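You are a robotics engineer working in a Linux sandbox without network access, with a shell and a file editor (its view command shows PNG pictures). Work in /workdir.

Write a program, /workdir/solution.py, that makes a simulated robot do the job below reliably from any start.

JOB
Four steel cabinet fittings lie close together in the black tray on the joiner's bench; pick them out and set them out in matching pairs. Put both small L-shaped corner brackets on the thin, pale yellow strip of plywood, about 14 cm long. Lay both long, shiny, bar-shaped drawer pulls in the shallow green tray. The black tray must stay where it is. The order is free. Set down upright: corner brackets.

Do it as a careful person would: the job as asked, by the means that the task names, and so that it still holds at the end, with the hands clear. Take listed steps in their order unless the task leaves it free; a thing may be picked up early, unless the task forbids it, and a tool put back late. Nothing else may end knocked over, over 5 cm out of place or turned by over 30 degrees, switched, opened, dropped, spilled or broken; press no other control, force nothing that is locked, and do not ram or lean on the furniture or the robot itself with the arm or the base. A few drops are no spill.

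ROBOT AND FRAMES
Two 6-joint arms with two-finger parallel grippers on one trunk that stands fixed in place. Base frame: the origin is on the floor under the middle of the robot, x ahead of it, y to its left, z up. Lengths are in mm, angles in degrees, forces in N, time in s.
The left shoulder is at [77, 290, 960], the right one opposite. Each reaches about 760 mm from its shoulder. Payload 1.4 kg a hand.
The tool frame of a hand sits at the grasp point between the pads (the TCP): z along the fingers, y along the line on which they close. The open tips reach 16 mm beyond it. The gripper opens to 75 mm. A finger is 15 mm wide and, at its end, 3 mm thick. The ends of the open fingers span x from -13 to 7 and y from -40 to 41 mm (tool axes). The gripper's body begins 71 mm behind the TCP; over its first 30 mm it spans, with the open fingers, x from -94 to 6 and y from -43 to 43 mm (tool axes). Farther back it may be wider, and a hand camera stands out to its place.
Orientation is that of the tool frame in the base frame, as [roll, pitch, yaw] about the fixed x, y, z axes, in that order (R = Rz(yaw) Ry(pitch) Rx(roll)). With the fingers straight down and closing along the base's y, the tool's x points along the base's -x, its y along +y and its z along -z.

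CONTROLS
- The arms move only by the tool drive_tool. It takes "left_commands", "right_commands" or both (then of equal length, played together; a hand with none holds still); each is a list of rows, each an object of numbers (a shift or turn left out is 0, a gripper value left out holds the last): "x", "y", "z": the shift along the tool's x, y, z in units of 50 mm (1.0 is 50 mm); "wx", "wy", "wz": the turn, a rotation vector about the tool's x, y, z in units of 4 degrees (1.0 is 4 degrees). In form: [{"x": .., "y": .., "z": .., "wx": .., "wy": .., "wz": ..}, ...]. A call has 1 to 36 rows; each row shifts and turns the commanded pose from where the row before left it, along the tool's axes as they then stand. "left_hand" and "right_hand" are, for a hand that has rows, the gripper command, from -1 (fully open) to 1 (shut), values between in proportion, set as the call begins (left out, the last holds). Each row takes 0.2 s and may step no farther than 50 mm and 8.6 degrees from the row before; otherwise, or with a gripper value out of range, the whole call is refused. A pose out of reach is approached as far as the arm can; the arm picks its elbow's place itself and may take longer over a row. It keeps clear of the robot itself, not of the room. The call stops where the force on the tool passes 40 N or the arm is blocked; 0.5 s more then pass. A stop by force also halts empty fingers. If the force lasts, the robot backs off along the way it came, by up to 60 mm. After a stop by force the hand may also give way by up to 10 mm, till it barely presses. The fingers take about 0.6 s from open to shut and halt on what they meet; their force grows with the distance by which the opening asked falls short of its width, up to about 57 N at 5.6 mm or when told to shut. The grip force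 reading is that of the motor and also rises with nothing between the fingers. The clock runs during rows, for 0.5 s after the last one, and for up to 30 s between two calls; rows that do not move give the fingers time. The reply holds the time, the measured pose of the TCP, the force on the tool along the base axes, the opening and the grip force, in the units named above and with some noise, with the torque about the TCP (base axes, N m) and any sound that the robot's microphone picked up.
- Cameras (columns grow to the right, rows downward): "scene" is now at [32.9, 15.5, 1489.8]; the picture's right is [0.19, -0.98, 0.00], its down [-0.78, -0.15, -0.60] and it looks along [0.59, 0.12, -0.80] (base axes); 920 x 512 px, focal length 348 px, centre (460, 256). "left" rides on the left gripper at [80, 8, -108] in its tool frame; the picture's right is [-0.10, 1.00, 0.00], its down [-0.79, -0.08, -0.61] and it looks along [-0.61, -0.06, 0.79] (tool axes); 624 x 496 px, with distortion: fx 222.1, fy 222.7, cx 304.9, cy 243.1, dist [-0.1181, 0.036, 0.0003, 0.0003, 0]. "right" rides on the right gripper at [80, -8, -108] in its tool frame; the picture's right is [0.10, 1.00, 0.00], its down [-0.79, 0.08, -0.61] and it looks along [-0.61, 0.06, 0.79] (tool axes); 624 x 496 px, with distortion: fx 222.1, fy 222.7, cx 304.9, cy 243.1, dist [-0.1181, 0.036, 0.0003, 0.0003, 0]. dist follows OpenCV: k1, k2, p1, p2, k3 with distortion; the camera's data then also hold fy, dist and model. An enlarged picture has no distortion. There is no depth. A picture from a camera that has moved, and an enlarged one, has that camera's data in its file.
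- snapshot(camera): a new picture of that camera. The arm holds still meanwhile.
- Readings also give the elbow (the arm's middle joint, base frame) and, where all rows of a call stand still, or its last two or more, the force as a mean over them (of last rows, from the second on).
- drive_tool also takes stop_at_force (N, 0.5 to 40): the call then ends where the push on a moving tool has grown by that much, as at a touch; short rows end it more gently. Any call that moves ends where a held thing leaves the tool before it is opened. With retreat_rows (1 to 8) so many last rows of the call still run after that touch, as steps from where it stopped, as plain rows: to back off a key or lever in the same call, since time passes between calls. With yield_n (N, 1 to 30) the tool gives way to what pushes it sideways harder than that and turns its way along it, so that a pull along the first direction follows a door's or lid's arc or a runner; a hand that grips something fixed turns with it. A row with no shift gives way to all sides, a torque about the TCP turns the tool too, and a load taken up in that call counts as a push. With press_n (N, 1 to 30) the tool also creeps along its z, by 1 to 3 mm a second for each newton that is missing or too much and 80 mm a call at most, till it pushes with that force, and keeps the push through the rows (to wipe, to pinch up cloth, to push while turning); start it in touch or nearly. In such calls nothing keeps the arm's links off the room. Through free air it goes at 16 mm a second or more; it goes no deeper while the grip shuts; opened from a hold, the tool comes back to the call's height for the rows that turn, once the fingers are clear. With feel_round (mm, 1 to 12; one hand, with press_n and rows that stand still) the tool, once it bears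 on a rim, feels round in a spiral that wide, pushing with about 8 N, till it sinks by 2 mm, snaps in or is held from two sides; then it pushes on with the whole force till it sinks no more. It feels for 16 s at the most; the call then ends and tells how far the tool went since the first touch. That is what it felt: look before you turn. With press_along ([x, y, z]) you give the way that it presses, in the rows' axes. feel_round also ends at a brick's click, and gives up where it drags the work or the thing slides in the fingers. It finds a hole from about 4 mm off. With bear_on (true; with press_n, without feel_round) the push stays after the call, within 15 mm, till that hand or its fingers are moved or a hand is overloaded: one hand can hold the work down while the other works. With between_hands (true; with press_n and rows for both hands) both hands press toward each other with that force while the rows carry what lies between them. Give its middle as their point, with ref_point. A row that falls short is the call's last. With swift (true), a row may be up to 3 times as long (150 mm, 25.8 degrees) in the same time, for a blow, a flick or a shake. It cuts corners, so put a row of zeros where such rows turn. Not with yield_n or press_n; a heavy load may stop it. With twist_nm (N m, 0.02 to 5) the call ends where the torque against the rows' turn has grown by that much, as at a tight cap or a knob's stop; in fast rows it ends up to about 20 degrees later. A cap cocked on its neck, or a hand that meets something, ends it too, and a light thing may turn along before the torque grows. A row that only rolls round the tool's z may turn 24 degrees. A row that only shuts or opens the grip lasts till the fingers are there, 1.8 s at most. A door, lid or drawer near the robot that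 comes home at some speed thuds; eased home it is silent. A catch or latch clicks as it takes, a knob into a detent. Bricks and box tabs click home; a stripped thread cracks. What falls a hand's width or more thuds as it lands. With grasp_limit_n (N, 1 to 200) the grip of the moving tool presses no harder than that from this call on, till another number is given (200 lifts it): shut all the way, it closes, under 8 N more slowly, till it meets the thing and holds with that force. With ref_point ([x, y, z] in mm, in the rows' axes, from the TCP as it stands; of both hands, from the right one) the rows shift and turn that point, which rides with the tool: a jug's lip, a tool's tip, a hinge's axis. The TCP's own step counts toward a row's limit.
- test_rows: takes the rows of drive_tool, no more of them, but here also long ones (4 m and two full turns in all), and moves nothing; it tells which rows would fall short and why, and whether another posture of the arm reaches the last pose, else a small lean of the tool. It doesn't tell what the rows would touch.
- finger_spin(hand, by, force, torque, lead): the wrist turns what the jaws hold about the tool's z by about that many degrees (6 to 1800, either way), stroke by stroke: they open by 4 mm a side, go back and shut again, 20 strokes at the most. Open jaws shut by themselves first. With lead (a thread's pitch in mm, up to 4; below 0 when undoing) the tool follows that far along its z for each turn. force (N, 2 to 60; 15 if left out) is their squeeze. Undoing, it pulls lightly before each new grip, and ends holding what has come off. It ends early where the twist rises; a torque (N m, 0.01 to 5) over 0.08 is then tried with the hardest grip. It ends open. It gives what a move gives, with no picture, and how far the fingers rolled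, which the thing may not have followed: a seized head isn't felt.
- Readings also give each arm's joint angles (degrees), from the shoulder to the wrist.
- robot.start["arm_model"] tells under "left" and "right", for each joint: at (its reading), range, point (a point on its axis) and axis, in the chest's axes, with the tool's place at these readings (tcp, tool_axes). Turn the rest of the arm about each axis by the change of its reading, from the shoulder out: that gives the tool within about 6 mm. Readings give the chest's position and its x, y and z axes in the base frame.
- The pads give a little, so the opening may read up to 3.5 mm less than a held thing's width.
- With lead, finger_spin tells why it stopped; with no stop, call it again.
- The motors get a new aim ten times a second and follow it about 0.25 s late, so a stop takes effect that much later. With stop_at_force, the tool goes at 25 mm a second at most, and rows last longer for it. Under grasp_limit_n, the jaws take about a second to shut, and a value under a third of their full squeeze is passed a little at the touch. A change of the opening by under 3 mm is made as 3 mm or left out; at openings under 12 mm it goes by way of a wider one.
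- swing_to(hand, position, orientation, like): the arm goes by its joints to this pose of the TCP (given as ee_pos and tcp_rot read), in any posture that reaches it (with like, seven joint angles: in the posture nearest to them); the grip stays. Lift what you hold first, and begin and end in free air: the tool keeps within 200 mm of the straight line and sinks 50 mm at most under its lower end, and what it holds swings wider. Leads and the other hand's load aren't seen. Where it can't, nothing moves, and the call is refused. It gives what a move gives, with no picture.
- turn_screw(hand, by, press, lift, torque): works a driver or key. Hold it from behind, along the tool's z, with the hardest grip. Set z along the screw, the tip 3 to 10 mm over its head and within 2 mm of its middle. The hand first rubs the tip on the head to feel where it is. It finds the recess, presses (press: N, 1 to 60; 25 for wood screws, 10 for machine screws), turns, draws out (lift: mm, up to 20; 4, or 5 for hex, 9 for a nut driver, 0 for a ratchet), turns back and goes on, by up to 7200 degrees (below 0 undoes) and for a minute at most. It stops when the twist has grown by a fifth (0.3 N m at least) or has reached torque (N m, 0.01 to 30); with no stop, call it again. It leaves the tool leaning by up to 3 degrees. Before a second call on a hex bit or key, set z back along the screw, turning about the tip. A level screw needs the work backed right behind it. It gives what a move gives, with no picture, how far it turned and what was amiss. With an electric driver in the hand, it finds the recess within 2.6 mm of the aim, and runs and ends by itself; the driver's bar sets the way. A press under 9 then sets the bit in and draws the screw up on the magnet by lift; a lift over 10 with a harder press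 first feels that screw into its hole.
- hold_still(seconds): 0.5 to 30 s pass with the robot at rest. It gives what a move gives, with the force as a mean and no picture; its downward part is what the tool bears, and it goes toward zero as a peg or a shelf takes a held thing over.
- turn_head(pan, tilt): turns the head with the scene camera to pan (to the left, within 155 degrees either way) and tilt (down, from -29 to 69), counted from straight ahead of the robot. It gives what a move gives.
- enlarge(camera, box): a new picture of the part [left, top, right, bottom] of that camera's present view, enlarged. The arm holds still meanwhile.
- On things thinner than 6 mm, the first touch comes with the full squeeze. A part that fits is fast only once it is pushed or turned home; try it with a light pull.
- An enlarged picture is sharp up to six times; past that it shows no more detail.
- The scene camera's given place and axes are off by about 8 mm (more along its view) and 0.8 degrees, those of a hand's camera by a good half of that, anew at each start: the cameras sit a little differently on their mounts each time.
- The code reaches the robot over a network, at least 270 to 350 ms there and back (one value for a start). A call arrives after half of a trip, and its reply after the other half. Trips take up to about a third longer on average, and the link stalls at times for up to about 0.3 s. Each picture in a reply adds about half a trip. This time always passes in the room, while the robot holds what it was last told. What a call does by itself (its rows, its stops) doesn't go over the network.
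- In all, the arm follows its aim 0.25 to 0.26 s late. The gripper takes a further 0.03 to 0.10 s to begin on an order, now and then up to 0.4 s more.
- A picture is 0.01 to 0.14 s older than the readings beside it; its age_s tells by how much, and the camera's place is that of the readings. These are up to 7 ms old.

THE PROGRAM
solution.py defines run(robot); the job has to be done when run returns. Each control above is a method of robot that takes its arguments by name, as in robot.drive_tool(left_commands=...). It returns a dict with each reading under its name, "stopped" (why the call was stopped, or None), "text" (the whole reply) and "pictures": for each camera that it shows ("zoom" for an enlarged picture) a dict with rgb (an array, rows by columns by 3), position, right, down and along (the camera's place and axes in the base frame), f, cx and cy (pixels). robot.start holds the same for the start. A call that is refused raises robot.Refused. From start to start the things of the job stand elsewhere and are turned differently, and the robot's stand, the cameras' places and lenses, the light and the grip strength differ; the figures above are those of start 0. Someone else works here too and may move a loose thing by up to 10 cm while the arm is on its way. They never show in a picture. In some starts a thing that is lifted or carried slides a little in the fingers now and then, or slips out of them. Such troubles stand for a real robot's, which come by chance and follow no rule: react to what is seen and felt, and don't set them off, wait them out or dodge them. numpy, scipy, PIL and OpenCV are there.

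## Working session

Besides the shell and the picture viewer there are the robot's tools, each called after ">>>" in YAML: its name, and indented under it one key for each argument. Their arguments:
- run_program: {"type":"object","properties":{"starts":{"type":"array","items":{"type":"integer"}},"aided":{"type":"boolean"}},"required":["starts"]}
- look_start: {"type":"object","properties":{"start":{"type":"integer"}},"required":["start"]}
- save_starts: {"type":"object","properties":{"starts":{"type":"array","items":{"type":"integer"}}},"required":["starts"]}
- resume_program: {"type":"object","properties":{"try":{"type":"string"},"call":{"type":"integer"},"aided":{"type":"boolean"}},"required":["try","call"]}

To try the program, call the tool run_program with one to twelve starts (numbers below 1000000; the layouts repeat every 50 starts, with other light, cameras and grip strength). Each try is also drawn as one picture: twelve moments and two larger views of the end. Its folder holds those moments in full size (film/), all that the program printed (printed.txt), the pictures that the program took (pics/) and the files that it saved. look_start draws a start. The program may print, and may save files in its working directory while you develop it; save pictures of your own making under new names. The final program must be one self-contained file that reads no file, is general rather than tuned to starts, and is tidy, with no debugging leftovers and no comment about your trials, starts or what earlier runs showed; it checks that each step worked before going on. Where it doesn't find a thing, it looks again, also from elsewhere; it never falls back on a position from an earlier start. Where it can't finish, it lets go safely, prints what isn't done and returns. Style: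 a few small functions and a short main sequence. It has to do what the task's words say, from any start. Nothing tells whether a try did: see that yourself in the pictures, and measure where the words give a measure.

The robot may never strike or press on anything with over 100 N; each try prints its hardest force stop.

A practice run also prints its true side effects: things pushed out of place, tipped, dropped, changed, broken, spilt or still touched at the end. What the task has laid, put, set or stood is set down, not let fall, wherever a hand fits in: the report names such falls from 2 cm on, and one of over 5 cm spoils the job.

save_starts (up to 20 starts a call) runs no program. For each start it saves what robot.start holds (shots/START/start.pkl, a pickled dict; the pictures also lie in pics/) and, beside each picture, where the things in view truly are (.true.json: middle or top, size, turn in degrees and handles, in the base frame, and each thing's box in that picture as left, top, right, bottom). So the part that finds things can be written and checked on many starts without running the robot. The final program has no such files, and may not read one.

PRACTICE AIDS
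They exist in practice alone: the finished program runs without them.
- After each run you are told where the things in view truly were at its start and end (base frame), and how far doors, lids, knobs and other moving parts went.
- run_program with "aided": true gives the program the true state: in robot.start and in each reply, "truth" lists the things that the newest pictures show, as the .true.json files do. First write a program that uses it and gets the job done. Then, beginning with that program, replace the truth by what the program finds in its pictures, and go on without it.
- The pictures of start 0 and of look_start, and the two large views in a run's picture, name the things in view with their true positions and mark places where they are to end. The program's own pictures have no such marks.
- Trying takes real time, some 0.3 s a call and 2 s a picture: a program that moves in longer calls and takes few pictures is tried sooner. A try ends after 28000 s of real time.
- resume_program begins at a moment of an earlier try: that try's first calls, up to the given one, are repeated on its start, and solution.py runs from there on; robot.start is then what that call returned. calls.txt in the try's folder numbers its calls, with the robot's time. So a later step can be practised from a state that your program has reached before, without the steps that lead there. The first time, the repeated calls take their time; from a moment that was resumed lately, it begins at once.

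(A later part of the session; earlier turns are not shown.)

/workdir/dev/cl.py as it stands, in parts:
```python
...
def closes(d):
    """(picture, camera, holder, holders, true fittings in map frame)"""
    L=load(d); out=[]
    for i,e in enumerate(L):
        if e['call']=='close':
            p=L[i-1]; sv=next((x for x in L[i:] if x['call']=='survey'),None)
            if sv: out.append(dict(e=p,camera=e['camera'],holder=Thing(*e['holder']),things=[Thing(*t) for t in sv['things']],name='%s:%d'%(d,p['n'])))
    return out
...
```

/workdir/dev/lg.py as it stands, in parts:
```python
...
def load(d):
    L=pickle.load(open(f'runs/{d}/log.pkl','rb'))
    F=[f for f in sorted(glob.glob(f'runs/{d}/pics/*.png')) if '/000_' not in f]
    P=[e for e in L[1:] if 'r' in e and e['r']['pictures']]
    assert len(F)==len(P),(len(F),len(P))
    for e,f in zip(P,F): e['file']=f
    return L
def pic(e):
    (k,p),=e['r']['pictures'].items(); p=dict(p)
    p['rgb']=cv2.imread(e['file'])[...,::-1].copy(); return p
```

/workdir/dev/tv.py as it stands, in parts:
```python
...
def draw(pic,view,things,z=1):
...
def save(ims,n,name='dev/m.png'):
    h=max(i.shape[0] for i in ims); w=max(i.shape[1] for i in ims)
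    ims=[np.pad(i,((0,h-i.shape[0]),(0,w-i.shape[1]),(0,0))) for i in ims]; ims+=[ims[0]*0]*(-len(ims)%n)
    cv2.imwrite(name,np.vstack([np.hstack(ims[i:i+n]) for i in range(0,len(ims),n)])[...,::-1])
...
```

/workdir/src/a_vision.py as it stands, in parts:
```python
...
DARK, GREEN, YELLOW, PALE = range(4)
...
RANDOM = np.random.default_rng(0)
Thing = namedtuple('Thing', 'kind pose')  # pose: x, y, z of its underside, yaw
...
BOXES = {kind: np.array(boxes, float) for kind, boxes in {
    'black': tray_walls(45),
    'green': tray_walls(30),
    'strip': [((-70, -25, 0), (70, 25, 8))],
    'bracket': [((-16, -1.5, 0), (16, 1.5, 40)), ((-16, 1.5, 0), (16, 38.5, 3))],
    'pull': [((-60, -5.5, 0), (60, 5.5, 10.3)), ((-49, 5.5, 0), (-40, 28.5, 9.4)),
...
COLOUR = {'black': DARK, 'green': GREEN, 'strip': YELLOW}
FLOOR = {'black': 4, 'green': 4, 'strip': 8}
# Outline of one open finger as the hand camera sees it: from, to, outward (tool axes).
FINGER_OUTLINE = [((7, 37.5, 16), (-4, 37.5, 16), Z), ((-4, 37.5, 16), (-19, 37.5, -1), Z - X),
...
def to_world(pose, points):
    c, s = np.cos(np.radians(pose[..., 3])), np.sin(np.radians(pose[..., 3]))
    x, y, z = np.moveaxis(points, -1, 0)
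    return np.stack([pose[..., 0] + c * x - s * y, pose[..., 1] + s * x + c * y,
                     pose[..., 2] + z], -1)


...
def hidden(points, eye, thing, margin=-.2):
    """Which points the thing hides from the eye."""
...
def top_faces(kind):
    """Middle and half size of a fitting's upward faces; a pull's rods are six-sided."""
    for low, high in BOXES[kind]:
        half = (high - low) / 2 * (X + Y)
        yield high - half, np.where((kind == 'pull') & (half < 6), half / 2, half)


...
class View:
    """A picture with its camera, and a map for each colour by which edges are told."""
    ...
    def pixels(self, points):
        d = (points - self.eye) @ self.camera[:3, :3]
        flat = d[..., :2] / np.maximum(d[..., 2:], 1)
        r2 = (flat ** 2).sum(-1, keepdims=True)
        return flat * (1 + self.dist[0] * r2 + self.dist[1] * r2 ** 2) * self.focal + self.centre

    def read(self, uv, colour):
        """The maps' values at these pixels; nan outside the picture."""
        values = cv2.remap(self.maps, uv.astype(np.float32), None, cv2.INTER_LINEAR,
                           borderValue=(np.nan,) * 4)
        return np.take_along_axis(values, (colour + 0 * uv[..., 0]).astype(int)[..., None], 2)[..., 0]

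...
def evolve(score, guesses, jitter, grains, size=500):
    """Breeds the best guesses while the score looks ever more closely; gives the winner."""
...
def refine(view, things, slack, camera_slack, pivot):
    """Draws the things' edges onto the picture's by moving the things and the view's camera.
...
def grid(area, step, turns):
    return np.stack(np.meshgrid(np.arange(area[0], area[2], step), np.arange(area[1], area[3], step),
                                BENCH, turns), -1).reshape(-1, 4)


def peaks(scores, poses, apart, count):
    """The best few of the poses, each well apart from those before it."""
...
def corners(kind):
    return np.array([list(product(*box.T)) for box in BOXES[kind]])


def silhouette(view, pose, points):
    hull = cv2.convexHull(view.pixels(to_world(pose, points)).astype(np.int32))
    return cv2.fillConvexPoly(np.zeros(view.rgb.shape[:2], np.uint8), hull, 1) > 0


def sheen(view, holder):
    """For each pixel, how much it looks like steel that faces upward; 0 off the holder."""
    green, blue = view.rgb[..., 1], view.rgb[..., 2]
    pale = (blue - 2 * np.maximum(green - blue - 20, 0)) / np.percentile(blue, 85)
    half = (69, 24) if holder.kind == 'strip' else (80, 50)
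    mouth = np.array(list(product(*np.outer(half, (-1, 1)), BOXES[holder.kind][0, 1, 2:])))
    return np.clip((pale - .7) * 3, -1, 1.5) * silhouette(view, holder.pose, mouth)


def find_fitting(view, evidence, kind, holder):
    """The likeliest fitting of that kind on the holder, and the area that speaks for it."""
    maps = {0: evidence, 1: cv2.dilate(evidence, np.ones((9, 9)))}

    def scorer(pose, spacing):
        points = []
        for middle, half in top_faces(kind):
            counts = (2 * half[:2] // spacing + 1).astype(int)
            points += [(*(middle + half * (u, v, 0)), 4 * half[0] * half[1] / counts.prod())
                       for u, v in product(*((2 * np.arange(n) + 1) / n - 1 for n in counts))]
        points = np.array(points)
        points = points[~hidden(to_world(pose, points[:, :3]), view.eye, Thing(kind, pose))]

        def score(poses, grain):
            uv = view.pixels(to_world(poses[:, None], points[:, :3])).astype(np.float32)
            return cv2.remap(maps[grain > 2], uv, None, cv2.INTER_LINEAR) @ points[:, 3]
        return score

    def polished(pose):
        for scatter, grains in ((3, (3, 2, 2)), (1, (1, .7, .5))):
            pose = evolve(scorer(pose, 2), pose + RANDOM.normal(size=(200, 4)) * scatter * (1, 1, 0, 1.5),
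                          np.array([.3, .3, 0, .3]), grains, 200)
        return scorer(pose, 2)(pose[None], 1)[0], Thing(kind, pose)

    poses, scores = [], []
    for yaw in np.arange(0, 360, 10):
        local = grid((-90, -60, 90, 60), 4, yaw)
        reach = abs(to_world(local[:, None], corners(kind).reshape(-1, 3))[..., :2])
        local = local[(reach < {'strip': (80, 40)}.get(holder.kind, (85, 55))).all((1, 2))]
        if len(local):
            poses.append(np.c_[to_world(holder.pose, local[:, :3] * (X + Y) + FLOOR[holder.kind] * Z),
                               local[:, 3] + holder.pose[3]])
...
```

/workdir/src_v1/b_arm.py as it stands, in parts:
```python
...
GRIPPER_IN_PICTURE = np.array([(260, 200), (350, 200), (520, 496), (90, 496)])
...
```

```bash
cd /workdir && cat dev/cl.py dev/t6.py dev/lg.py dev/tr.py dev/scan.py dev/lk.py dev/t5.py dev/lay.py; ls runs shots | head -80
```

```text
from lg import *
def closes(d):
    """(picture, camera, holder, holders, true fittings in map frame)"""
    L=load(d); out=[]
    for i,e in enumerate(L):
        if e['call']=='close':
            p=L[i-1]; sv=next((x for x in L[i:] if x['call']=='survey'),None)
            if sv: out.append(dict(e=p,camera=e['camera'],holder=Thing(*e['holder']),things=[Thing(*t) for t in sv['things']],name='%s:%d'%(d,p['n'])))
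    return out
if __name__=='__main__':
    ims=[]
    for d,idx in (('010_start0',(12,14,4)),('010_start3',(12,14,7)),('010_start5',(9,11,4)),('010_start8',(12,14,7)),('010_start17',(12,14,10)),('010_start29',(12,14,4))):
        C=closes(d)
        for i in idx:
            im=pic(C[i]['e'])['rgb']; ims.append(cv2.resize(im,(500,int(500*im.shape[0]/im.shape[1])),interpolation=cv2.INTER_AREA)[:330]); 
    print(im.shape,C[i]['e']['r']['pictures'])
    save(ims[:9],3); save(ims[9:],3,'dev/m2.png')
from cl import *
import a_vision as A
from multiprocessing import Pool
def work(c):
    p=pic(c['e']); v=View(p); v.camera=c['camera']; t0=time.time(); A.SCORES.clear()
    H=[t for t in c['things'] if t.kind in COLOUR]
    F=A.find_fittings(v,c['holder'],H)
    T=[t for t in c['things'] if t.kind in GOAL and holder_of(t,H)==c['holder'].kind]
    o=[]; bad=len(F)!=len(T)
    for f,sc in zip(F,A.SCORES):
        m=[t for t in T if t.kind==f.kind]
        if not m: o.append('FALSE %s%.0f'%(f.kind[0],sc)); bad=True; continue
        t=min(m,key=lambda t:np.hypot(*(t.pose-f.pose)[:2])); d=f.pose-t.pose; d[3]=(d[3]+180)%360-180
        bad|=abs(d[[0,1]]).max()>3 or abs(d[3])>5
        o.append('%s%.0f(%.1f,%.1f,%.0f)'%(f.kind[0],sc,d[0],d[1],d[3]))
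    im=draw(p,v,F)[::2,::2] if bad else None
    return c['name'],c['holder'].kind,len(T),o,list(A.SCORES),F,bad,im,time.time()-t0
if __name__=='__main__':
    C=[c for d in sorted(glob.glob('runs/'+sys.argv[1])) for c in closes(d[5:])[:15]][::int(sys.argv[2])]
    R=Pool(2).map(work,C); ims=[]
    for name,k,n,o,sc,F,bad,im,dt in R:
        if bad or len(sys.argv)>3: print(name,k,n,' '.join(o),'rest %.0f'%sc[-1],'%.1fs'%dt,'BAD' if bad else '')
        if bad: ims.append(im)
    for k in COLOUR:
        for kind in GOAL:
            s=[x for r in R if r[1]==k and not r[6] for x,f in zip(r[4],r[5]) if f.kind==kind]
            if s: print(k,kind,len(s),np.percentile(s,[0,10,50,100]).round())
        print(k,'rest',np.percentile([r[4][-1] for r in R if r[1]==k and len(r[4])>len(r[5])] or [0],[50,90,100]).round(),'time %.1f'%np.mean([r[8] for r in R if r[1]==k] or [0]))
    if ims: save(ims[:9],3)
from tv import *
from c_main import *
import glob
def load(d):
    L=pickle.load(open(f'runs/{d}/log.pkl','rb'))
    F=[f for f in sorted(glob.glob(f'runs/{d}/pics/*.png')) if '/000_' not in f]
    P=[e for e in L[1:] if 'r' in e and e['r']['pictures']]
    assert len(F)==len(P),(len(F),len(P))
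    for e,f in zip(P,F): e['file']=f
    return L
def pic(e):
    (k,p),=e['r']['pictures'].items(); p=dict(p)
    p['rgb']=cv2.imread(e['file'])[...,::-1].copy(); return p
from lg import *
TT=lambda r:' '.join(NAMES[t['name']][:3]+'%d,%d,%d/%d/%d'%(*t['centre'],t['yaw'],t['tilt']) for t in sorted(r.get('truth',[]),key=lambda t:t['name']) if t['name'] in NAMES and 'centre' in t)
L=load(sys.argv[1]); a,b=int(sys.argv[2]),int(sys.argv[3]); n=0
for e in L:
    n=e.get('n',n)
    if not a<=n<=b: continue
    if e['call']=='drive_tool':
        r=e['r']; s='left' if 'left_commands' in e['kw'] else 'right'; rows=e['kw'][s+'_commands']
        R=Rotation.from_euler('xyz',r[s+'_tcp_rot'],degrees=True).as_matrix()
        d=R@np.sum([[q.get(k,0) for k in 'xyz'] for q in rows],0)*50
        print(n,s[0],'%5.1f'%r['time'],len(rows),'cmd',d.round(1),'at',r[s+'_ee_pos'],'F',r[s+'_contact_force'],'w',r[s+'_grip_width'],{k:round(v,2) for k,v in e['kw'].items() if 'comm' not in k} or '',(r['stopped'] or '')[:60],'OOR' if 'out of reach' in r['text'] else '',TT(r) if 'tt' in sys.argv else '')
    elif e['call'] in('snapshot','enlarge'):
        tr=[t for t in e['r'].get('truth',[]) if t['name'] in NAMES and 'centre' in t]
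        print(n,e['file'][-13:],' '.join(NAMES[t['name']][:3]+'%d,%d,%d/%d/%d'%(*t['centre'],t['yaw'],t['tilt']) for t in sorted(tr,key=lambda t:t['name'])) if len(sys.argv)>4 else '')
    elif e['call']=='look': print('   look',(e['after']-e['before'])[:3,3].round(1),rv(e['after']@np.linalg.inv(e['before'])).round(1),e['shares'].round(2))
    elif e['call']=='note': print('   ',e['tag'],(e['pose']-e['goal'])[:3,3].round(1))
from lg import *
for d in sorted(glob.glob('runs/'+sys.argv[1])):
    d=d[5:]; L=load(d); last={}; out=[]; tag=''
    for e in L:
        if e['call']=='note':
            dv=(e['pose']-e['goal'])[:3,3]
            if e['tag'] in('down','placed'): out.append('%s%s(%.0f,%.0f,%.0f)'%(e['side'][0],e['tag'][0],*dv))
        if 'r' in e and e['r'].get('truth') and e['r']['pictures']:
            for t in e['r']['truth']:
                k=NAMES.get(t['name'])
                if k in COLOUR and 'centre' in t:
                    c=np.r_[t['centre'][:2],t['yaw']]
                    if k in last and abs(c-last[k]).max()>=2: out.append('**%s%s@%d**'%(k,(c-last[k]).astype(int).tolist(),e['n']))
                    if k not in last or abs(c-last[k]).max()>=2: last[k]=c
                elif k and 'centre' in t and t['centre'][2]>858 and tag!=e['n']: out.append('t%d'%t['tilt'])
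        if 'r' in e and e['r'].get('stopped'): out.append('STOP@%d'%e['n'])
        if 'r' in e and 'out of reach' in e['r'].get('text',''): 
            if not out or out[-1][:3]!='oor': out.append('oor@%d'%e['n'])
        if 'r' in e and 'sound' in e['r'].get('text','').lower(): out.append('SOUND@%d'%e['n'])
    print(d,' '.join(out))
from lg import *
ims=[]
for a in sys.argv[1:]:
    d,n=a.split(':'); L=load(d)
    i=next(i for i,e in enumerate(L) if e.get('n')==int(n)); p=pic(L[i]); k=L[i+1]
    v=View(p); v.camera=k['after']@k['lens']
    ims.append(draw(p,v,[Thing(*t) for t in k['things']],1)[:330])
save(ims,2)
from tv import *
from b_arm import *
import json
np.set_printoptions(precision=0)
class R: pass
def desc(T):
    z=T[:3,2]; return '%3.0f'%np.degrees(np.arccos(-z[2]))
for s in range(int(sys.argv[1]),50,2):
    r=R(); r.start=pickle.load(open(f'shots/{s}/start.pkl','rb'))
    tr=[]
    import glob
    for f in glob.glob(f'shots/{s}/pics/*.true.json')+glob.glob(f'shots/{s}/*.true.json'):
        j=json.load(open(f)); tr+=j if isinstance(j,list) else next(v for v in j.values() if isinstance(v,list))
    T={t.kind:t for t in true_things(tr)}
    if 'black' not in T:
        x=sorted({tuple(t.pose) for t in true_things(tr) if t.kind=='bracket'})[0]; T['black']=Thing('black',np.array([x[0]+62.5,x[1]+33,800,0]))
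    if len([k for k in T if k in COLOUR])<3: print(s,'missing'); continue
    b=T['black'].pose
    th=[T[k] for k in COLOUR]; todo=[Thing(k,b+d) for k,d in (('bracket',[-62.5,-33,4,-90]),('bracket',[-2.5,-33,4,-90]),('pull',[-10,-11.5,4,0]),('pull',[-5,22.5,4,0]))]
    names={id(t):n for t,n in zip(todo,('nb','fb','p1','p2'))}
    arms=[Arm(r,h) for h in ('left','right')]; out='%2d %d %3d'%(s,b[0],b[1]); t0=time.time()
    while todo:
        p,arm,fit=min(((best_grasp(a,f,th+todo),a,f) for a in arms for f in todo),key=lambda p:p[0].cost)
        if not np.isfinite(p.cost): out+=' STUCK'; break
        rr=min(9,clearance(p.pick[None],hand_points(p.opening),th+todo)[0]); todo=[t for t in todo if t is not fit]
        c,P=best_places(arm,fit.kind,p.hold[None],th+todo); W=P[0]@np.linalg.inv(p.hold)
        lean=np.degrees(np.arcsin(abs(p.pick[2,1])))
        out+='|%s%s c%2.0f t%s l%2.0f o%d r%1.0f/%2.0f e%3.0f/%3.0f'%(arm.side[0],names[id(fit)],p.cost,desc(p.hold),lean,p.opening,rr,clearance(P,hand_points(THICKNESS[fit.kind]+10),th+todo)[0],arm.elbow_angles(raised(p.pick[None],60))[0],arm.elbow_angles(raised(P,60))[0])
        th=th+[Thing(fit.kind,np.r_[W[:3,3],np.degrees(np.arctan2(W[1,0],W[0,0]))])]
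    print(out,'%.0fs'%(time.time()-t0))
from tv import *
import json,glob
def layout(s):
    tr=[]
    for f in glob.glob(f'shots/{s}/pics/*.true.json'):
        j=json.load(open(f)); tr+=j if isinstance(j,list) else next(v for v in j.values() if isinstance(v,list))
    T={t.kind:t for t in true_things(tr)}
    if 'black' not in T:
        x=sorted({tuple(t.pose) for t in true_things(tr) if t.kind=='bracket'})[0]; T['black']=Thing('black',np.array([x[0]+62.5,x[1]+33,800,0]))
    return T
if __name__=='__main__':
    for s in map(int,sys.argv[1:]):
        T=layout(s); print(s,{k:T[k].pose[[0,1,3]].round().tolist() for k in COLOUR})
runs:
004_start2
005_start2
006_start2
007_start0
007_start1
007_start17
007_start26
007_start36
007_start39
007_start4
007_start47
008_start10
009_start10
010_start0
010_start17
010_start26
010_start29
010_start3
010_start36
010_start5
010_start8

shots:
0
1
10
11
12
13
14
15
16
17
18
19
2
20
21
22
23
24
25
26
27
28
29
3
30
31
32
33
34
35
36
37
38
39
4
40
41
42
43
44
45
46
47
48
49
5
6
7
8
9
```

View /workdir/start0/pics/000_scene.png

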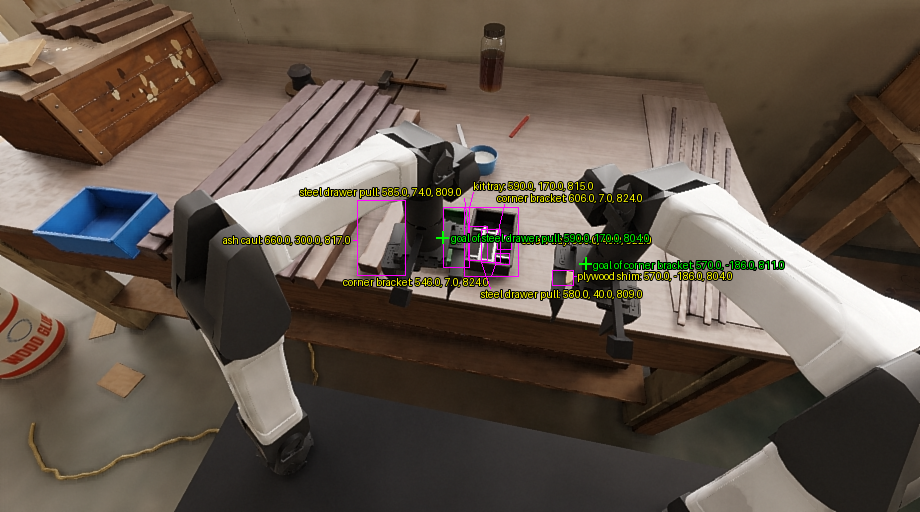

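```bash
cd /workdir && cat dev/tv.py && export PYTHONPATH=src:dev && time python3 dev/t6.py '010*' 2 v 2>&1 | tail -70
```

```text
import sys,pickle,time; sys.path[:0]=['src','dev']
from a_vision import *
np.set_printoptions(precision=2,suppress=True,linewidth=200)
NAMES={'screw tray':'black','kit tray':'green','plywood shim':'strip','corner bracket':'bracket','steel drawer pull':'pull'}
def true_things(tr):
    out=[]
    for t in tr:
        k=NAMES.get(t['name'])
        if not k: continue
        c=np.array(t.get('centre',t.get('top')),float); yaw=t['yaw']
        if k in COLOUR:
            if not any(o.kind==k for o in out): out.append(Thing(k,np.array([c[0],c[1],800,yaw])))
        elif k=='pull': out.append(Thing(k,np.r_[c+turn(yaw*Z)@[0,-11.5,-5.5],yaw]))
        else: out.append(Thing(k,np.r_[c+turn(yaw*Z)@[-18.5,0,-20],yaw-90]))
    return out
def draw(pic,view,things,z=1):
    im=cv2.resize(pic['rgb'],None,fx=z,fy=z,interpolation=cv2.INTER_CUBIC)
    def dots(W,col):
        for u in view.pixels(W):
            if abs(u).max()<2000: cv2.circle(im,tuple(np.round((u+.5)*z-.5).astype(int).tolist()),1,col,-1)
    for t in things:
        if t.kind in COLOUR or t.kind=='fingers': dots(to_world(t.pose,edge_points(t,view.eye,[o for o in things if o.kind in COLOUR])[:,:3]),(0,255,255))
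        else:
            for lo,hi in BOXES[t.kind]:
                c=np.array([[lo[0],lo[1],hi[2]],[hi[0],lo[1],hi[2]],hi,[lo[0],hi[1],hi[2]]])
                cv2.polylines(im,[np.round((view.pixels(to_world(t.pose,c))+.5)*z-.5).astype(np.int32)],True,(255,0,0),1)
    return im
def save(ims,n,name='dev/m.png'):
    h=max(i.shape[0] for i in ims); w=max(i.shape[1] for i in ims)
    ims=[np.pad(i,((0,h-i.shape[0]),(0,w-i.shape[1]),(0,0))) for i in ims]; ims+=[ims[0]*0]*(-len(ims)%n)
    cv2.imwrite(name,np.vstack([np.hstack(ims[i:i+n]) for i in range(0,len(ims),n)])[...,::-1])
def rv(R): return Rotation.from_matrix(R[:3,:3]).as_rotvec(degrees=True)
Traceback (most recent call last):
  File "/workdir/dev/t6.py", line 1, in <module>
    from cl import *
  File "/workdir/dev/cl.py", line 1, in <module>
    from lg import *
  File "/workdir/dev/lg.py", line 1, in <module>
    from tv import *
  File "/workdir/dev/tv.py", line 2, in <module>
    from a_vision import *
  File "/workdir/src/a_vision.py", line 10, in <module>
    import cv2
ModuleNotFoundError: No module named 'cv2'
real	0m0.066s
user	0m0.059s
sys	0m0.004s
```

```bash
cd /workdir && which python3; env | grep -i python; time python3 dev/t6.py '010*' 2 v 2>&1 | tail -70
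```

```text
/bin/python3
PYTHONDONTWRITEBYTECODE=1
010_start0:19 green 0  rest -35 0.4s 
010_start0:21 strip 0  rest 69 0.4s 
010_start0:58 black 3 p1064(-0.3,0.1,-0) b307(-1.6,0.2,1) b305(-1.6,0.1,0) rest 0 1.9s 
010_start0:93 green 1 p1237(-0.8,-1.5,1) rest 0 1.0s 
010_start0:95 strip 1 b745(-3.6,2.3,-0) rest 96 0.9s BAD
010_start0:130 black 1 b405(-1.1,0.4,0) rest 0 1.0s 
010_start0:168 green 2 p1231(-0.6,-2.3,1) p1198(-0.4,-0.4,-0) rest 0 1.5s 
010_start0:170 strip 2 b712(-2.9,2.2,1) b732(-2.8,2.6,-1) rest 88 1.3s 
010_start17:20 black 4 p1113(-4.9,0.6,180) p950(-7.4,0.7,180) p192(-0.3,-1.4,-0) b154(-0.3,-0.5,-0) rest 154 2.0s BAD
010_start17:58 green 1 p1226(0.2,-1.6,1) rest 0 0.9s 
010_start17:60 strip 0  rest 41 0.5s 
010_start17:94 black 2 p1080(-0.2,0.5,0) b475(-0.0,-0.3,2) rest 0 1.6s 
010_start17:130 green 2 p1231(0.2,-1.7,1) p1212(-0.4,0.7,0) rest 0 1.4s 
010_start17:132 strip 1 b1681(-0.6,1.0,0) rest 56 1.0s 
010_start17:167 black 0  rest 0 0.6s 
010_start26:19 green 0  rest -34 0.4s 
010_start26:21 strip 0 FALSE b197 rest 45 1.0s BAD
010_start26:56 black 3 p1124(-0.3,1.1,-0) b472(-1.6,0.8,0) b363(-1.3,1.2,0) rest 0 2.2s 
010_start26:93 green 1 p1172(-0.9,0.3,0) rest 0 1.0s 
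010_start26:95 strip 1 b363(36.4,-25.3,90) b205(114.9,-9.2,-90) rest 29 1.5s BAD
010_start26:130 black 1 b408(-1.1,-0.3,-0) rest 0 1.0s 
010_start26:133 green 2 p1174(-0.7,0.4,-0) p1168(-0.7,0.3,0) rest 0 1.6s 
010_start26:135 strip 1 b363(36.3,-25.4,90) b189(100.7,-48.1,90) rest 44 1.5s BAD
010_start29:20 black 4 p1151(-5.2,0.6,-180) p964(-7.0,0.8,180) b256(-0.2,1.6,0) p207(-0.3,-1.3,0) rest 207 2.1s BAD
010_start29:56 green 0  rest -46 0.5s 
010_start29:58 strip 1 b791(43.2,-1.9,-90) rest 55 1.0s BAD
010_start29:93 black 2 p1126(-0.2,0.3,-1) b458(-1.0,0.1,-1) rest 0 1.5s 
010_start29:128 green 2 p1195(-1.3,1.0,0) p1194(-1.3,0.4,-0) rest 0 1.5s 
010_start29:130 strip 1 b791(43.4,-1.9,-90) rest 46 1.0s BAD
010_start29:171 black 0  rest 0 0.6s 
010_start3:19 green 0  rest -21 0.5s 
010_start3:21 strip 0 FALSE b213 FALSE b181 FALSE b136 rest 91 1.9s BAD
010_start3:57 black 3 p1154(-5.0,-0.8,180) p966(-6.8,-0.1,180) p219(-0.4,-2.6,0) b115(-0.1,1.2,-0) rest 115 1.9s BAD
010_start3:95 green 1 p1192(-0.3,-1.2,1) rest 0 1.1s 
010_start3:97 strip 1 b939(57.0,4.2,-179) b100(103.0,-16.7,91) rest 76 1.6s BAD
010_start3:136 black 1 p1096(-0.6,-0.2,1) rest 0 1.2s 
010_start3:172 green 2 p1192(-0.2,-1.2,1) p1177(-0.8,1.5,0) rest 0 1.6s 
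010_start3:174 strip 2 b755(-0.2,0.3,-1) b791(-2.0,0.6,-0) rest 39 1.5s 
010_start36:20 black 4 p1094(-0.4,0.2,0) p1074(-0.2,0.4,-0) b395(-0.6,0.7,-0) b150(-0.9,3.2,0) rest 150 1.8s BAD
010_start36:53 green 0  rest -5 0.4s 
010_start36:55 strip 1 b774(-4.2,0.4,-1) b101(83.8,10.0,-3) rest 29 1.2s BAD
010_start36:93 black 2 p1090(-0.5,0.2,-0) b401(-1.6,1.7,-2) rest 0 1.4s 
010_start36:127 green 1 p1175(-0.2,0.7,-1) rest 0 0.9s 
010_start36:129 strip 2 b1550(-3.8,0.3,1) b772(-4.0,0.4,-1) rest 100 1.3s BAD
010_start36:173 black 0  rest 0 0.6s 
010_start5:19 green 0  rest -18 0.4s 
010_start5:21 strip 0 FALSE b352 FALSE b255 FALSE b217 FALSE b166 rest 166 1.8s BAD
010_start5:54 black 3 p1074(-5.4,0.3,-180) p933(-7.3,0.7,180) p189(-0.3,-1.7,0) b109(-0.2,1.5,-1) rest 109 2.0s BAD
010_start5:88 green 1 p1180(-0.8,0.2,-0) rest 0 0.9s 
010_start5:90 strip 1 b662(-17.0,-31.0,-90) b271(59.5,2.5,0) b133(81.8,25.7,0) rest 42 2.1s BAD
010_start5:151 black 1 p1030(-0.3,0.2,0) rest 0 1.2s 
010_start5:159 green 1 p1177(-0.8,0.1,0) rest 0 1.0s 
010_start5:161 strip 1 b648(-16.8,-30.9,-90) b205(71.9,-13.3,-90) b125(40.8,-19.6,-91) rest 44 2.0s BAD
010_start8:20 black 4 p1129(-5.2,0.7,180) p957(-6.4,0.8,180) b370(-0.1,-0.9,1) p184(-0.3,-1.4,0) rest 184 2.0s BAD
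010_start8:55 green 1 p1139(-0.4,-2.7,1) rest 0 1.0s 
010_start8:57 strip 0 FALSE b621 FALSE b523 FALSE b498 FALSE b216 rest 216 2.0s BAD
010_start8:92 black 2 p1096(-0.4,0.5,-0) b613(-0.0,-1.4,1) rest 0 1.7s 
010_start8:129 green 2 p1124(-0.4,-2.3,1) p1120(-1.0,0.1,-0) rest 0 1.4s 
010_start8:131 strip 1 b947(42.9,-4.8,107) b521(-16.3,57.4,58) b382(22.0,50.3,-180) b156(3.6,71.6,90) rest 156 1.7s BAD
010_start8:169 black 0  rest -62 0.4s 
black bracket 10 [305. 307. 407. 613.]
black pull 8 [1030. 1054. 1093. 1126.]
black rest [0. 0. 0.] time 1.4
green pull 20 [1120. 1138. 1186. 1237.]
green rest [0. 0. 0.] time 1.0
strip bracket 5 [ 712.  720.  755. 1681.]
strip rest [ 46.  93. 100.] time 1.3
real	0m42.807s
user	1m17.888s
sys	0m0.610s
```

View /workdir/dev/m.png

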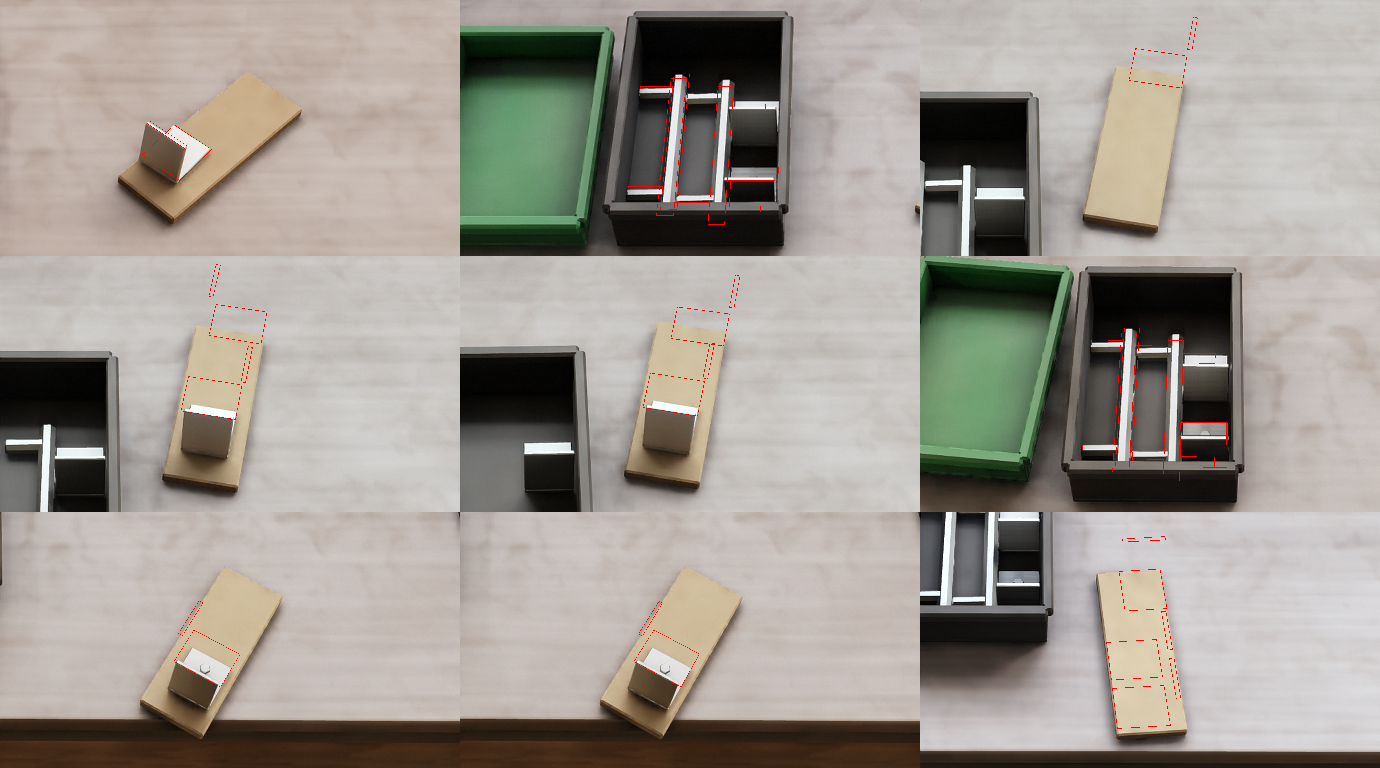

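```bash
cd /workdir && python3 - <<'EOF'
s=open('src/a_vision.py').read()
i=s.index('def sheen(')
s=s[:i]+'''def sheen(view, holder):
    """For each pixel, how much it looks like steel that faces upward; 0 where the holder hides it."""
    rgb = view.rgb / np.percentile(view.rgb[::4, ::4], 80, (0, 1))
    pale = rgb[..., 2] - 2 * np.maximum(rgb.max(2) - 1.1 * rgb[..., 2], 0)
    half = (69, 24) if holder.kind == 'strip' else (80, 50)
    mouth = silhouette(view, holder.pose, np.array(list(product(
        *np.outer(half, (-1, 1)), BOXES[holder.kind][0, 1, 2:]))))
    beside = (pale - 1.08) * 6 * (holder.kind == 'strip')
    return np.where(mouth, (pale - .7) * 3, beside).clip(-1, 1.5).astype(np.float32)


def candidates(view, evidence, kind, holder):
    """The likeliest fittings of that kind on the holder, each with the area that speaks for it."""
    maps = evidence, cv2.dilate(evidence, np.ones((9, 9)))

    def scorer(pose, spacing):
        points = []
        for middle, half in top_faces(kind):
            counts = (2 * half[:2] // spacing + 1).astype(int)
            points += [(*(middle + half * (u, v, 0)), 4 * half[0] * half[1] / counts.prod())
                       for u, v in product(*((2 * np.arange(n) + 1) / n - 1 for n in counts))]
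        points = np.array(points)
        points = points[~hidden(to_world(pose, points[:, :3]), view.eye, Thing(kind, pose))]

        def score(poses, grain):
            uv = view.pixels(to_world(poses[:, None], points[:, :3])).astype(np.float32)
            return cv2.remap(maps[grain > 2], uv, None, cv2.INTER_LINEAR) @ points[:, 3]
        return score

    def polished(pose):
        for scatter, grains in ((3, (3, 2, 2)), (1, (1, .7, .5))):
            pose = evolve(scorer(pose, 2), pose + RANDOM.normal(size=(200, 4)) * scatter * (1, 1, 0, 1.5),
                          np.array([.3, .3, 0, .3]), grains, 200)
        return scorer(pose, 2)(pose[None], 1)[0], Thing(kind, pose)

    poses, scores = [], []
    for yaw in np.arange(0, 360, 10):
        local = grid((-90, -60, 90, 60), 4, yaw)
        reach = abs(to_world(local[:, None], corners(kind).reshape(-1, 3))[..., :2])
        local = local[(reach < {'strip': (80, 40)}.get(holder.kind, (85, 55))).all((1, 2))]
        if len(local):
            poses.append(np.c_[to_world(holder.pose, local[:, :3] * (X + Y) + FLOOR[holder.kind] * Z),
                               local[:, 3] + holder.pose[3]])
            scores.append(scorer(poses[-1].mean(0), 4)(poses[-1], 3))
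    return list(map(polished, peaks(np.hstack(scores), np.vstack(poses), 10, 5)))


def explain(view, evidence, holder, kinds=('pull', 'pull', 'bracket', 'bracket')):
    """The fittings on the holder that together explain most of the evidence, and that area."""
    if not kinds:
        return 0, []
    found = candidates(view, evidence, kinds[0], holder)
    most = max(area for area, _ in found)
    if most < LEAST_AREA[kinds[0]]:
        return explain(view, evidence, holder, [kind for kind in kinds if kind != kinds[0]])
    options = []
    for area, fitting in found:
        if area >= most * (.9 if len(kinds) == 4 else 1):
            rest = evidence.copy()
            for box in corners(fitting.kind):
                rest[silhouette(view, fitting.pose, box + 1.5 * np.sign(box - box.mean(0)))] = 0
            more, others = explain(view, rest, holder, kinds[1:])
            options.append((area + more, [fitting] + others))
            SCORES[id(fitting)] = area, fitting  # DEV
    return max(options, key=lambda option: option[0])


def find_fittings(view, holder, things):
    return explain(view, sheen(view, holder), holder)[1]
SCORES = {}  # DEV
'''
s=s.replace("# Outline of one open","LEAST_AREA = {'pull': 600, 'bracket': 80}  # of bright steel that must show\n# Outline of one open")
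open('src/a_vision.py','w').write(s)
s=open('dev/t6.py').read()
s=s.replace("    T=[t","    SC=[A.SCORES[id(f)][0] for f in F]; T=[t").replace("zip(F,A.SCORES)","zip(F,SC)").replace("list(A.SCORES)","SC").replace("'rest %.0f'%sc[-1],","").replace("abs(d[[0,1]]).max()>3","abs(d[[0,1]]).max()>4.5")
s=s.replace("print(k,'rest',np.percentile([r[4][-1] for r in R if r[1]==k and len(r[4])>len(r[5])] or [0],[50,90,100]).round(),","print(k,")
open('dev/t6.py','w').write(s)
EOF
time python3 dev/t6.py '010*' 1 2>&1 | tail -70
```

```text
010_start26:21 strip 0 FALSE b84 0.5s BAD
010_start26:57 strip 0 FALSE b84 0.5s BAD
010_start26:95 strip 1 b354(-5.8,1.6,-0) b83(69.3,-24.2,4) 0.6s BAD
010_start26:135 strip 1 b324(-5.9,0.8,1) b84(69.3,-24.3,3) 0.7s BAD
010_start8:21 strip 0 FALSE b160 0.9s BAD
010_start8:57 strip 0 FALSE b157 0.9s BAD
black bracket 42 [166. 228. 421. 630.]
black pull 40 [1061. 1078. 1111. 1157.]
black time 1.7
green pull 40 [1189. 1193. 1211. 1275.]
green time 1.0
strip bracket 34 [ 322.  627.  837. 1731.]
strip time 0.6
real	1m11.558s
user	2m19.240s
sys	0m0.762s
```

View /workdir/dev/m.png

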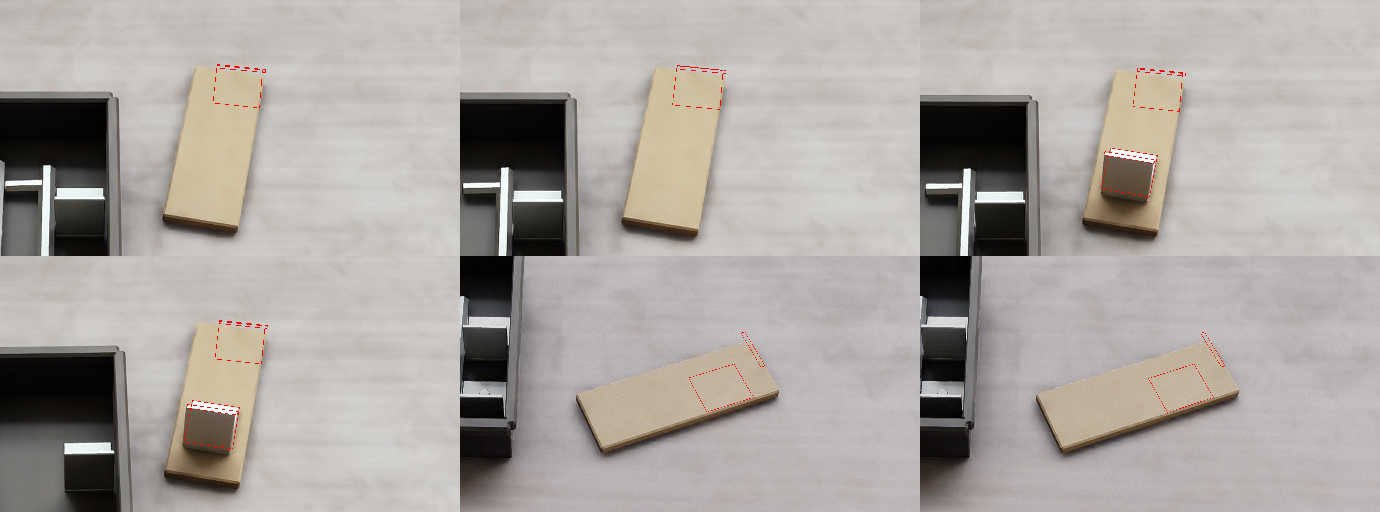

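```bash
cd /workdir && cat > dev/t8.py <<'EOF'
from cl import *
ims=[]
for d in ('010_start0','010_start26','010_start8','010_start36','010_start3','010_start17'):
    c=closes(d)[2]; p=pic(c['e']); v=View(p); v.camera=c['camera']
    t=[t for t in c['things'] if t.kind=='strip'][0]
    im=draw(p,v,[t]); uv=v.pixels(to_world(t.pose,corners('strip')[0])); lo=(uv.min(0)-20).clip(0).astype(int); hi=(uv.max(0)+20).astype(int)
    m=(np.nan_to_num(v.maps[...,2])*400).clip(0,255).astype(np.uint8); m=np.dstack([m]*3)
    a=np.hstack([x[lo[1]:hi[1],lo[0]:hi[0]] for x in (im,m)]); s=min(700/a.shape[1],380/a.shape[0]); ims.append(cv2.resize(a,None,fx=s,fy=s,interpolation=cv2.INTER_AREA))
save(ims,2)
EOF
python3 dev/t8.py
```

```text
(no output)
```

View /workdir/dev/m.png

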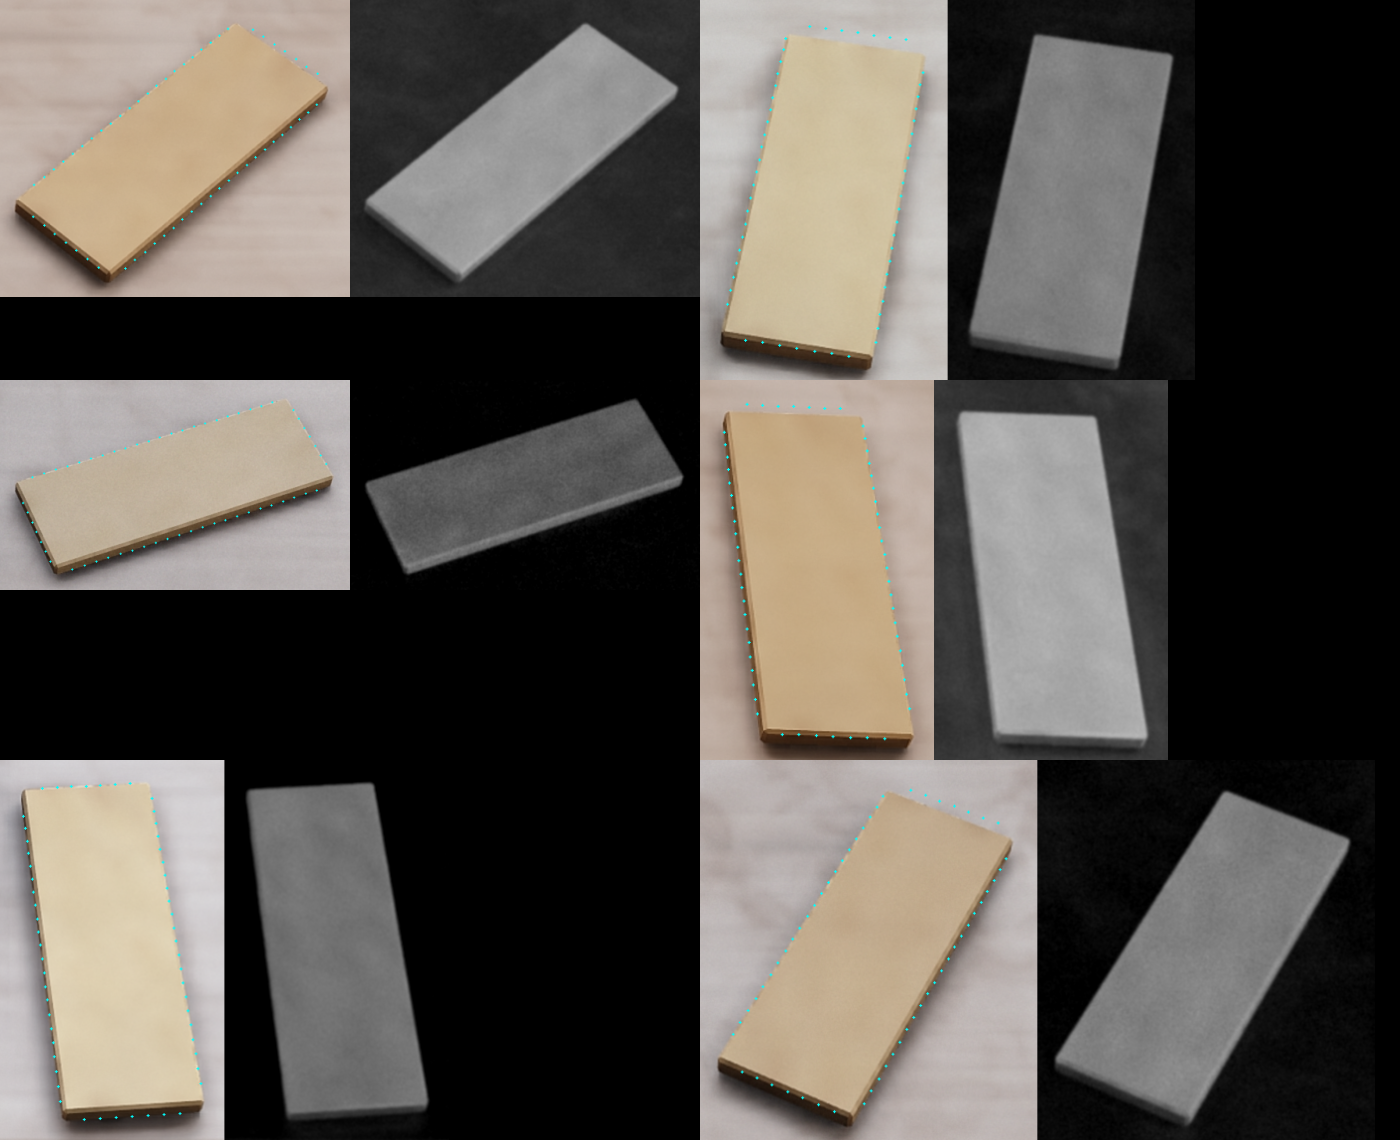

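```bash
cd /workdir && cat > dev/t9.py <<'EOF'
from cl import *
import a_vision as A
orig=A.side_edges
def variant(prof):
    def se(kind,ahead,height):
        if kind!='strip': yield from orig(kind,ahead,height); return
        profile=np.array(prof,float); slope=(profile[:,0]-ahead)/np.maximum(height-profile[:,1],1)
        yield *profile[slope.argmax()],YELLOW,1
    return se
H=[];K=[]
for d in sorted(glob.glob('runs/010*')):
    C=closes(d[5:]); c=C[2]; H.append((pic(c['e']),c))
    L=load(d[5:])
    for i,e in enumerate(L):
        if e['call']=='look' and np.hypot(*(e['focus'][:2]-[t for t in e['things'] if t[0]=='strip'][0][1][:2]))<80: K.append((pic(L[i-1]),e))
for prof in ([(-.3,0),(-.3,7.3),(-1,8)],[(0,6.5),(-1.5,8)],[(0,6),(-1,8)],[(0,5.5),(-1,8)],[(0,6),(-1.5,8)]):
    A.side_edges=variant(prof); sh=[];sk=[]
    for p,c in H:
        v=View(p); v.camera=c['camera']; th=[t for t in c['things'] if t.kind in COLOUR]
        best=0
        for dx in (0,-3):
            t2=[t if t.kind!='strip' else Thing('strip',t.pose+[dx,0,0,0]) for t in th]
            best=max(best,refine(v,t2,(2,1),(.01,.001),v.eye)[1][2])
        sh.append(best)
    for p,e in K[::2]:
        best=0
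        for dx in (0,-3):
            v=View(p,GRIPPER_IN_PICTURE); v.camera=e['after']@e['lens']; th=[Thing(k,q+np.array([dx,0,0,0])*(k=='strip')) for k,q in e['things']]
            best=max(best,refine(v,th,(2,1),(4,1.5),e['after'][:3,3])[1][2])
        sk.append(best)
    print(prof,'head',np.round(sh,2),'hand',np.round(np.percentile(sk,[0,25,50,100]),2))
EOF
python3 dev/t9.py
```

```text
[(-0.3, 0), (-0.3, 7.3), (-1, 8)] head [0.83 0.87 0.87 0.87 0.91 0.85 0.85 0.88] hand [0.66 0.77 0.89 0.98]
[(0, 6.5), (-1.5, 8)] head [0.62 0.62 0.83 0.89 0.79 0.67 0.63 0.46] hand [0.55 0.62 0.74 0.98]
[(0, 6), (-1, 8)] head [0.64 0.59 0.8  0.88 0.79 0.73 0.63 0.46] hand [0.56 0.64 0.74 0.97]
[(0, 5.5), (-1, 8)] head [0.67 0.56 0.76 0.87 0.77 0.75 0.68 0.46] hand [0.56 0.65 0.75 0.97]
[(0, 6), (-1.5, 8)] head [0.61 0.62 0.82 0.9  0.77 0.68 0.61 0.46] hand [0.55 0.63 0.73 0.97]
```

```bash
cd /workdir && cat > dev/t9.py <<'EOF'
from cl import *
import a_vision as A
orig=A.side_edges
def variant(z,both):
    def se(kind,ahead,height):
        if kind!='strip' or z is None: yield from orig(kind,ahead,height); return
        if ahead>height*.2:
            yield -.3,z,DARK,-1
            if both: yield from orig(kind,ahead,height)
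        else: yield from orig(kind,ahead,height)
    return se
H=[];K=[]
for d in sorted(glob.glob('runs/010*')):
    C=closes(d[5:]); c=C[2]; H.append((pic(c['e']),c))
    L=load(d[5:])
    for i,e in enumerate(L):
        if e['call']=='look' and np.hypot(*(e['focus'][:2]-[t for t in e['things'] if t[0]=='strip'][0][1][:2]))<80: K.append((pic(L[i-1]),e))
for z,both in ((None,0),(5.5,0),(6.3,0),(7,0),(6.3,1)):
    A.side_edges=variant(z,both); sh=[];sk=[]
    for p,c in H:
        v=View(p); v.camera=c['camera']; th=[t for t in c['things'] if t.kind in COLOUR]; o=[]
        for dx in (0,-2,-4):
            t2=[t if t.kind!='strip' else Thing('strip',t.pose+[dx,0,0,0]) for t in th]
            r=refine(v,t2,(2,1),(.01,.001),v.eye); o.append('%.0f/%.0f'%(r[1][2]*100,r[0][2].pose[0]-th[2].pose[0]))
        sh.append(' '.join(o))
    for p,e in K[::2]:
        best=0
        for dx in (0,-3):
            v=View(p,GRIPPER_IN_PICTURE); v.camera=e['after']@e['lens']; th=[Thing(k,q+np.array([dx,0,0,0])*(k=='strip')) for k,q in e['things']]
            best=max(best,refine(v,th,(2,1),(4,1.5),e['after'][:3,3])[1][2])
        sk.append(best)
    print(z,both,'head',' | '.join(sh),'hand',np.round(np.percentile(sk,[0,25,50,100]),2))
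EOF
python3 dev/t9.py
```

```text
None 0 head 79/-0 83/-2 12/-4 | 83/-0 83/-0 87/-4 | 82/0 82/-0 87/-6 | 87/-0 87/-0 0/-4 | 91/-0 91/-0 74/-4 | 80/0 85/-3 85/-3 | 85/-0 85/-0 67/-4 | 88/-0 88/0 18/-4 hand [0.66 0.77 0.89 0.98]
5.5 0 head 91/-1 91/-1 90/-3 | 86/-2 86/-2 93/-4 | 75/0 87/-2 89/-4 | 87/-0 87/-1 13/-3 | 98/-0 98/-0 78/-3 | 86/-2 96/-4 96/-4 | 97/-0 97/-0 74/-4 | 84/-0 86/-0 50/-3 hand [0.72 0.88 0.95 0.99]
6.3 0 head 90/-2 90/-2 26/-3 | 69/0 82/-2 93/-4 | 75/0 87/-3 87/-3 | 91/1 86/-2 12/-3 | 95/-0 96/-0 78/-3 | 82/-2 83/-4 84/-4 | 83/-0 83/-0 63/-5 | 88/-0 79/-1 49/-4 hand [0.71 0.9  0.95 0.99]
7 0 head 82/-2 81/-2 28/-3 | 62/0 76/-3 76/-3 | 75/0 87/-3 87/-3 | 96/0 86/-2 12/-3 | 91/-1 91/-1 78/-3 | 58/-0 75/-3 72/-5 | 65/-1 65/-1 49/-5 | 72/-1 62/-1 49/-4 hand [0.71 0.84 0.94 0.99]
6.3 1 head 70/-0 79/-2 17/-3 | 74/-0 79/-2 86/-4 | 73/0 78/-3 85/-5 | 83/1 77/-2 10/-3 | 88/-0 88/-0 70/-3 | 71/0 73/-2 76/-4 | 75/-0 75/-0 59/-4 | 83/-0 83/-0 34/-3 hand [0.63 0.75 0.81 0.97]
```

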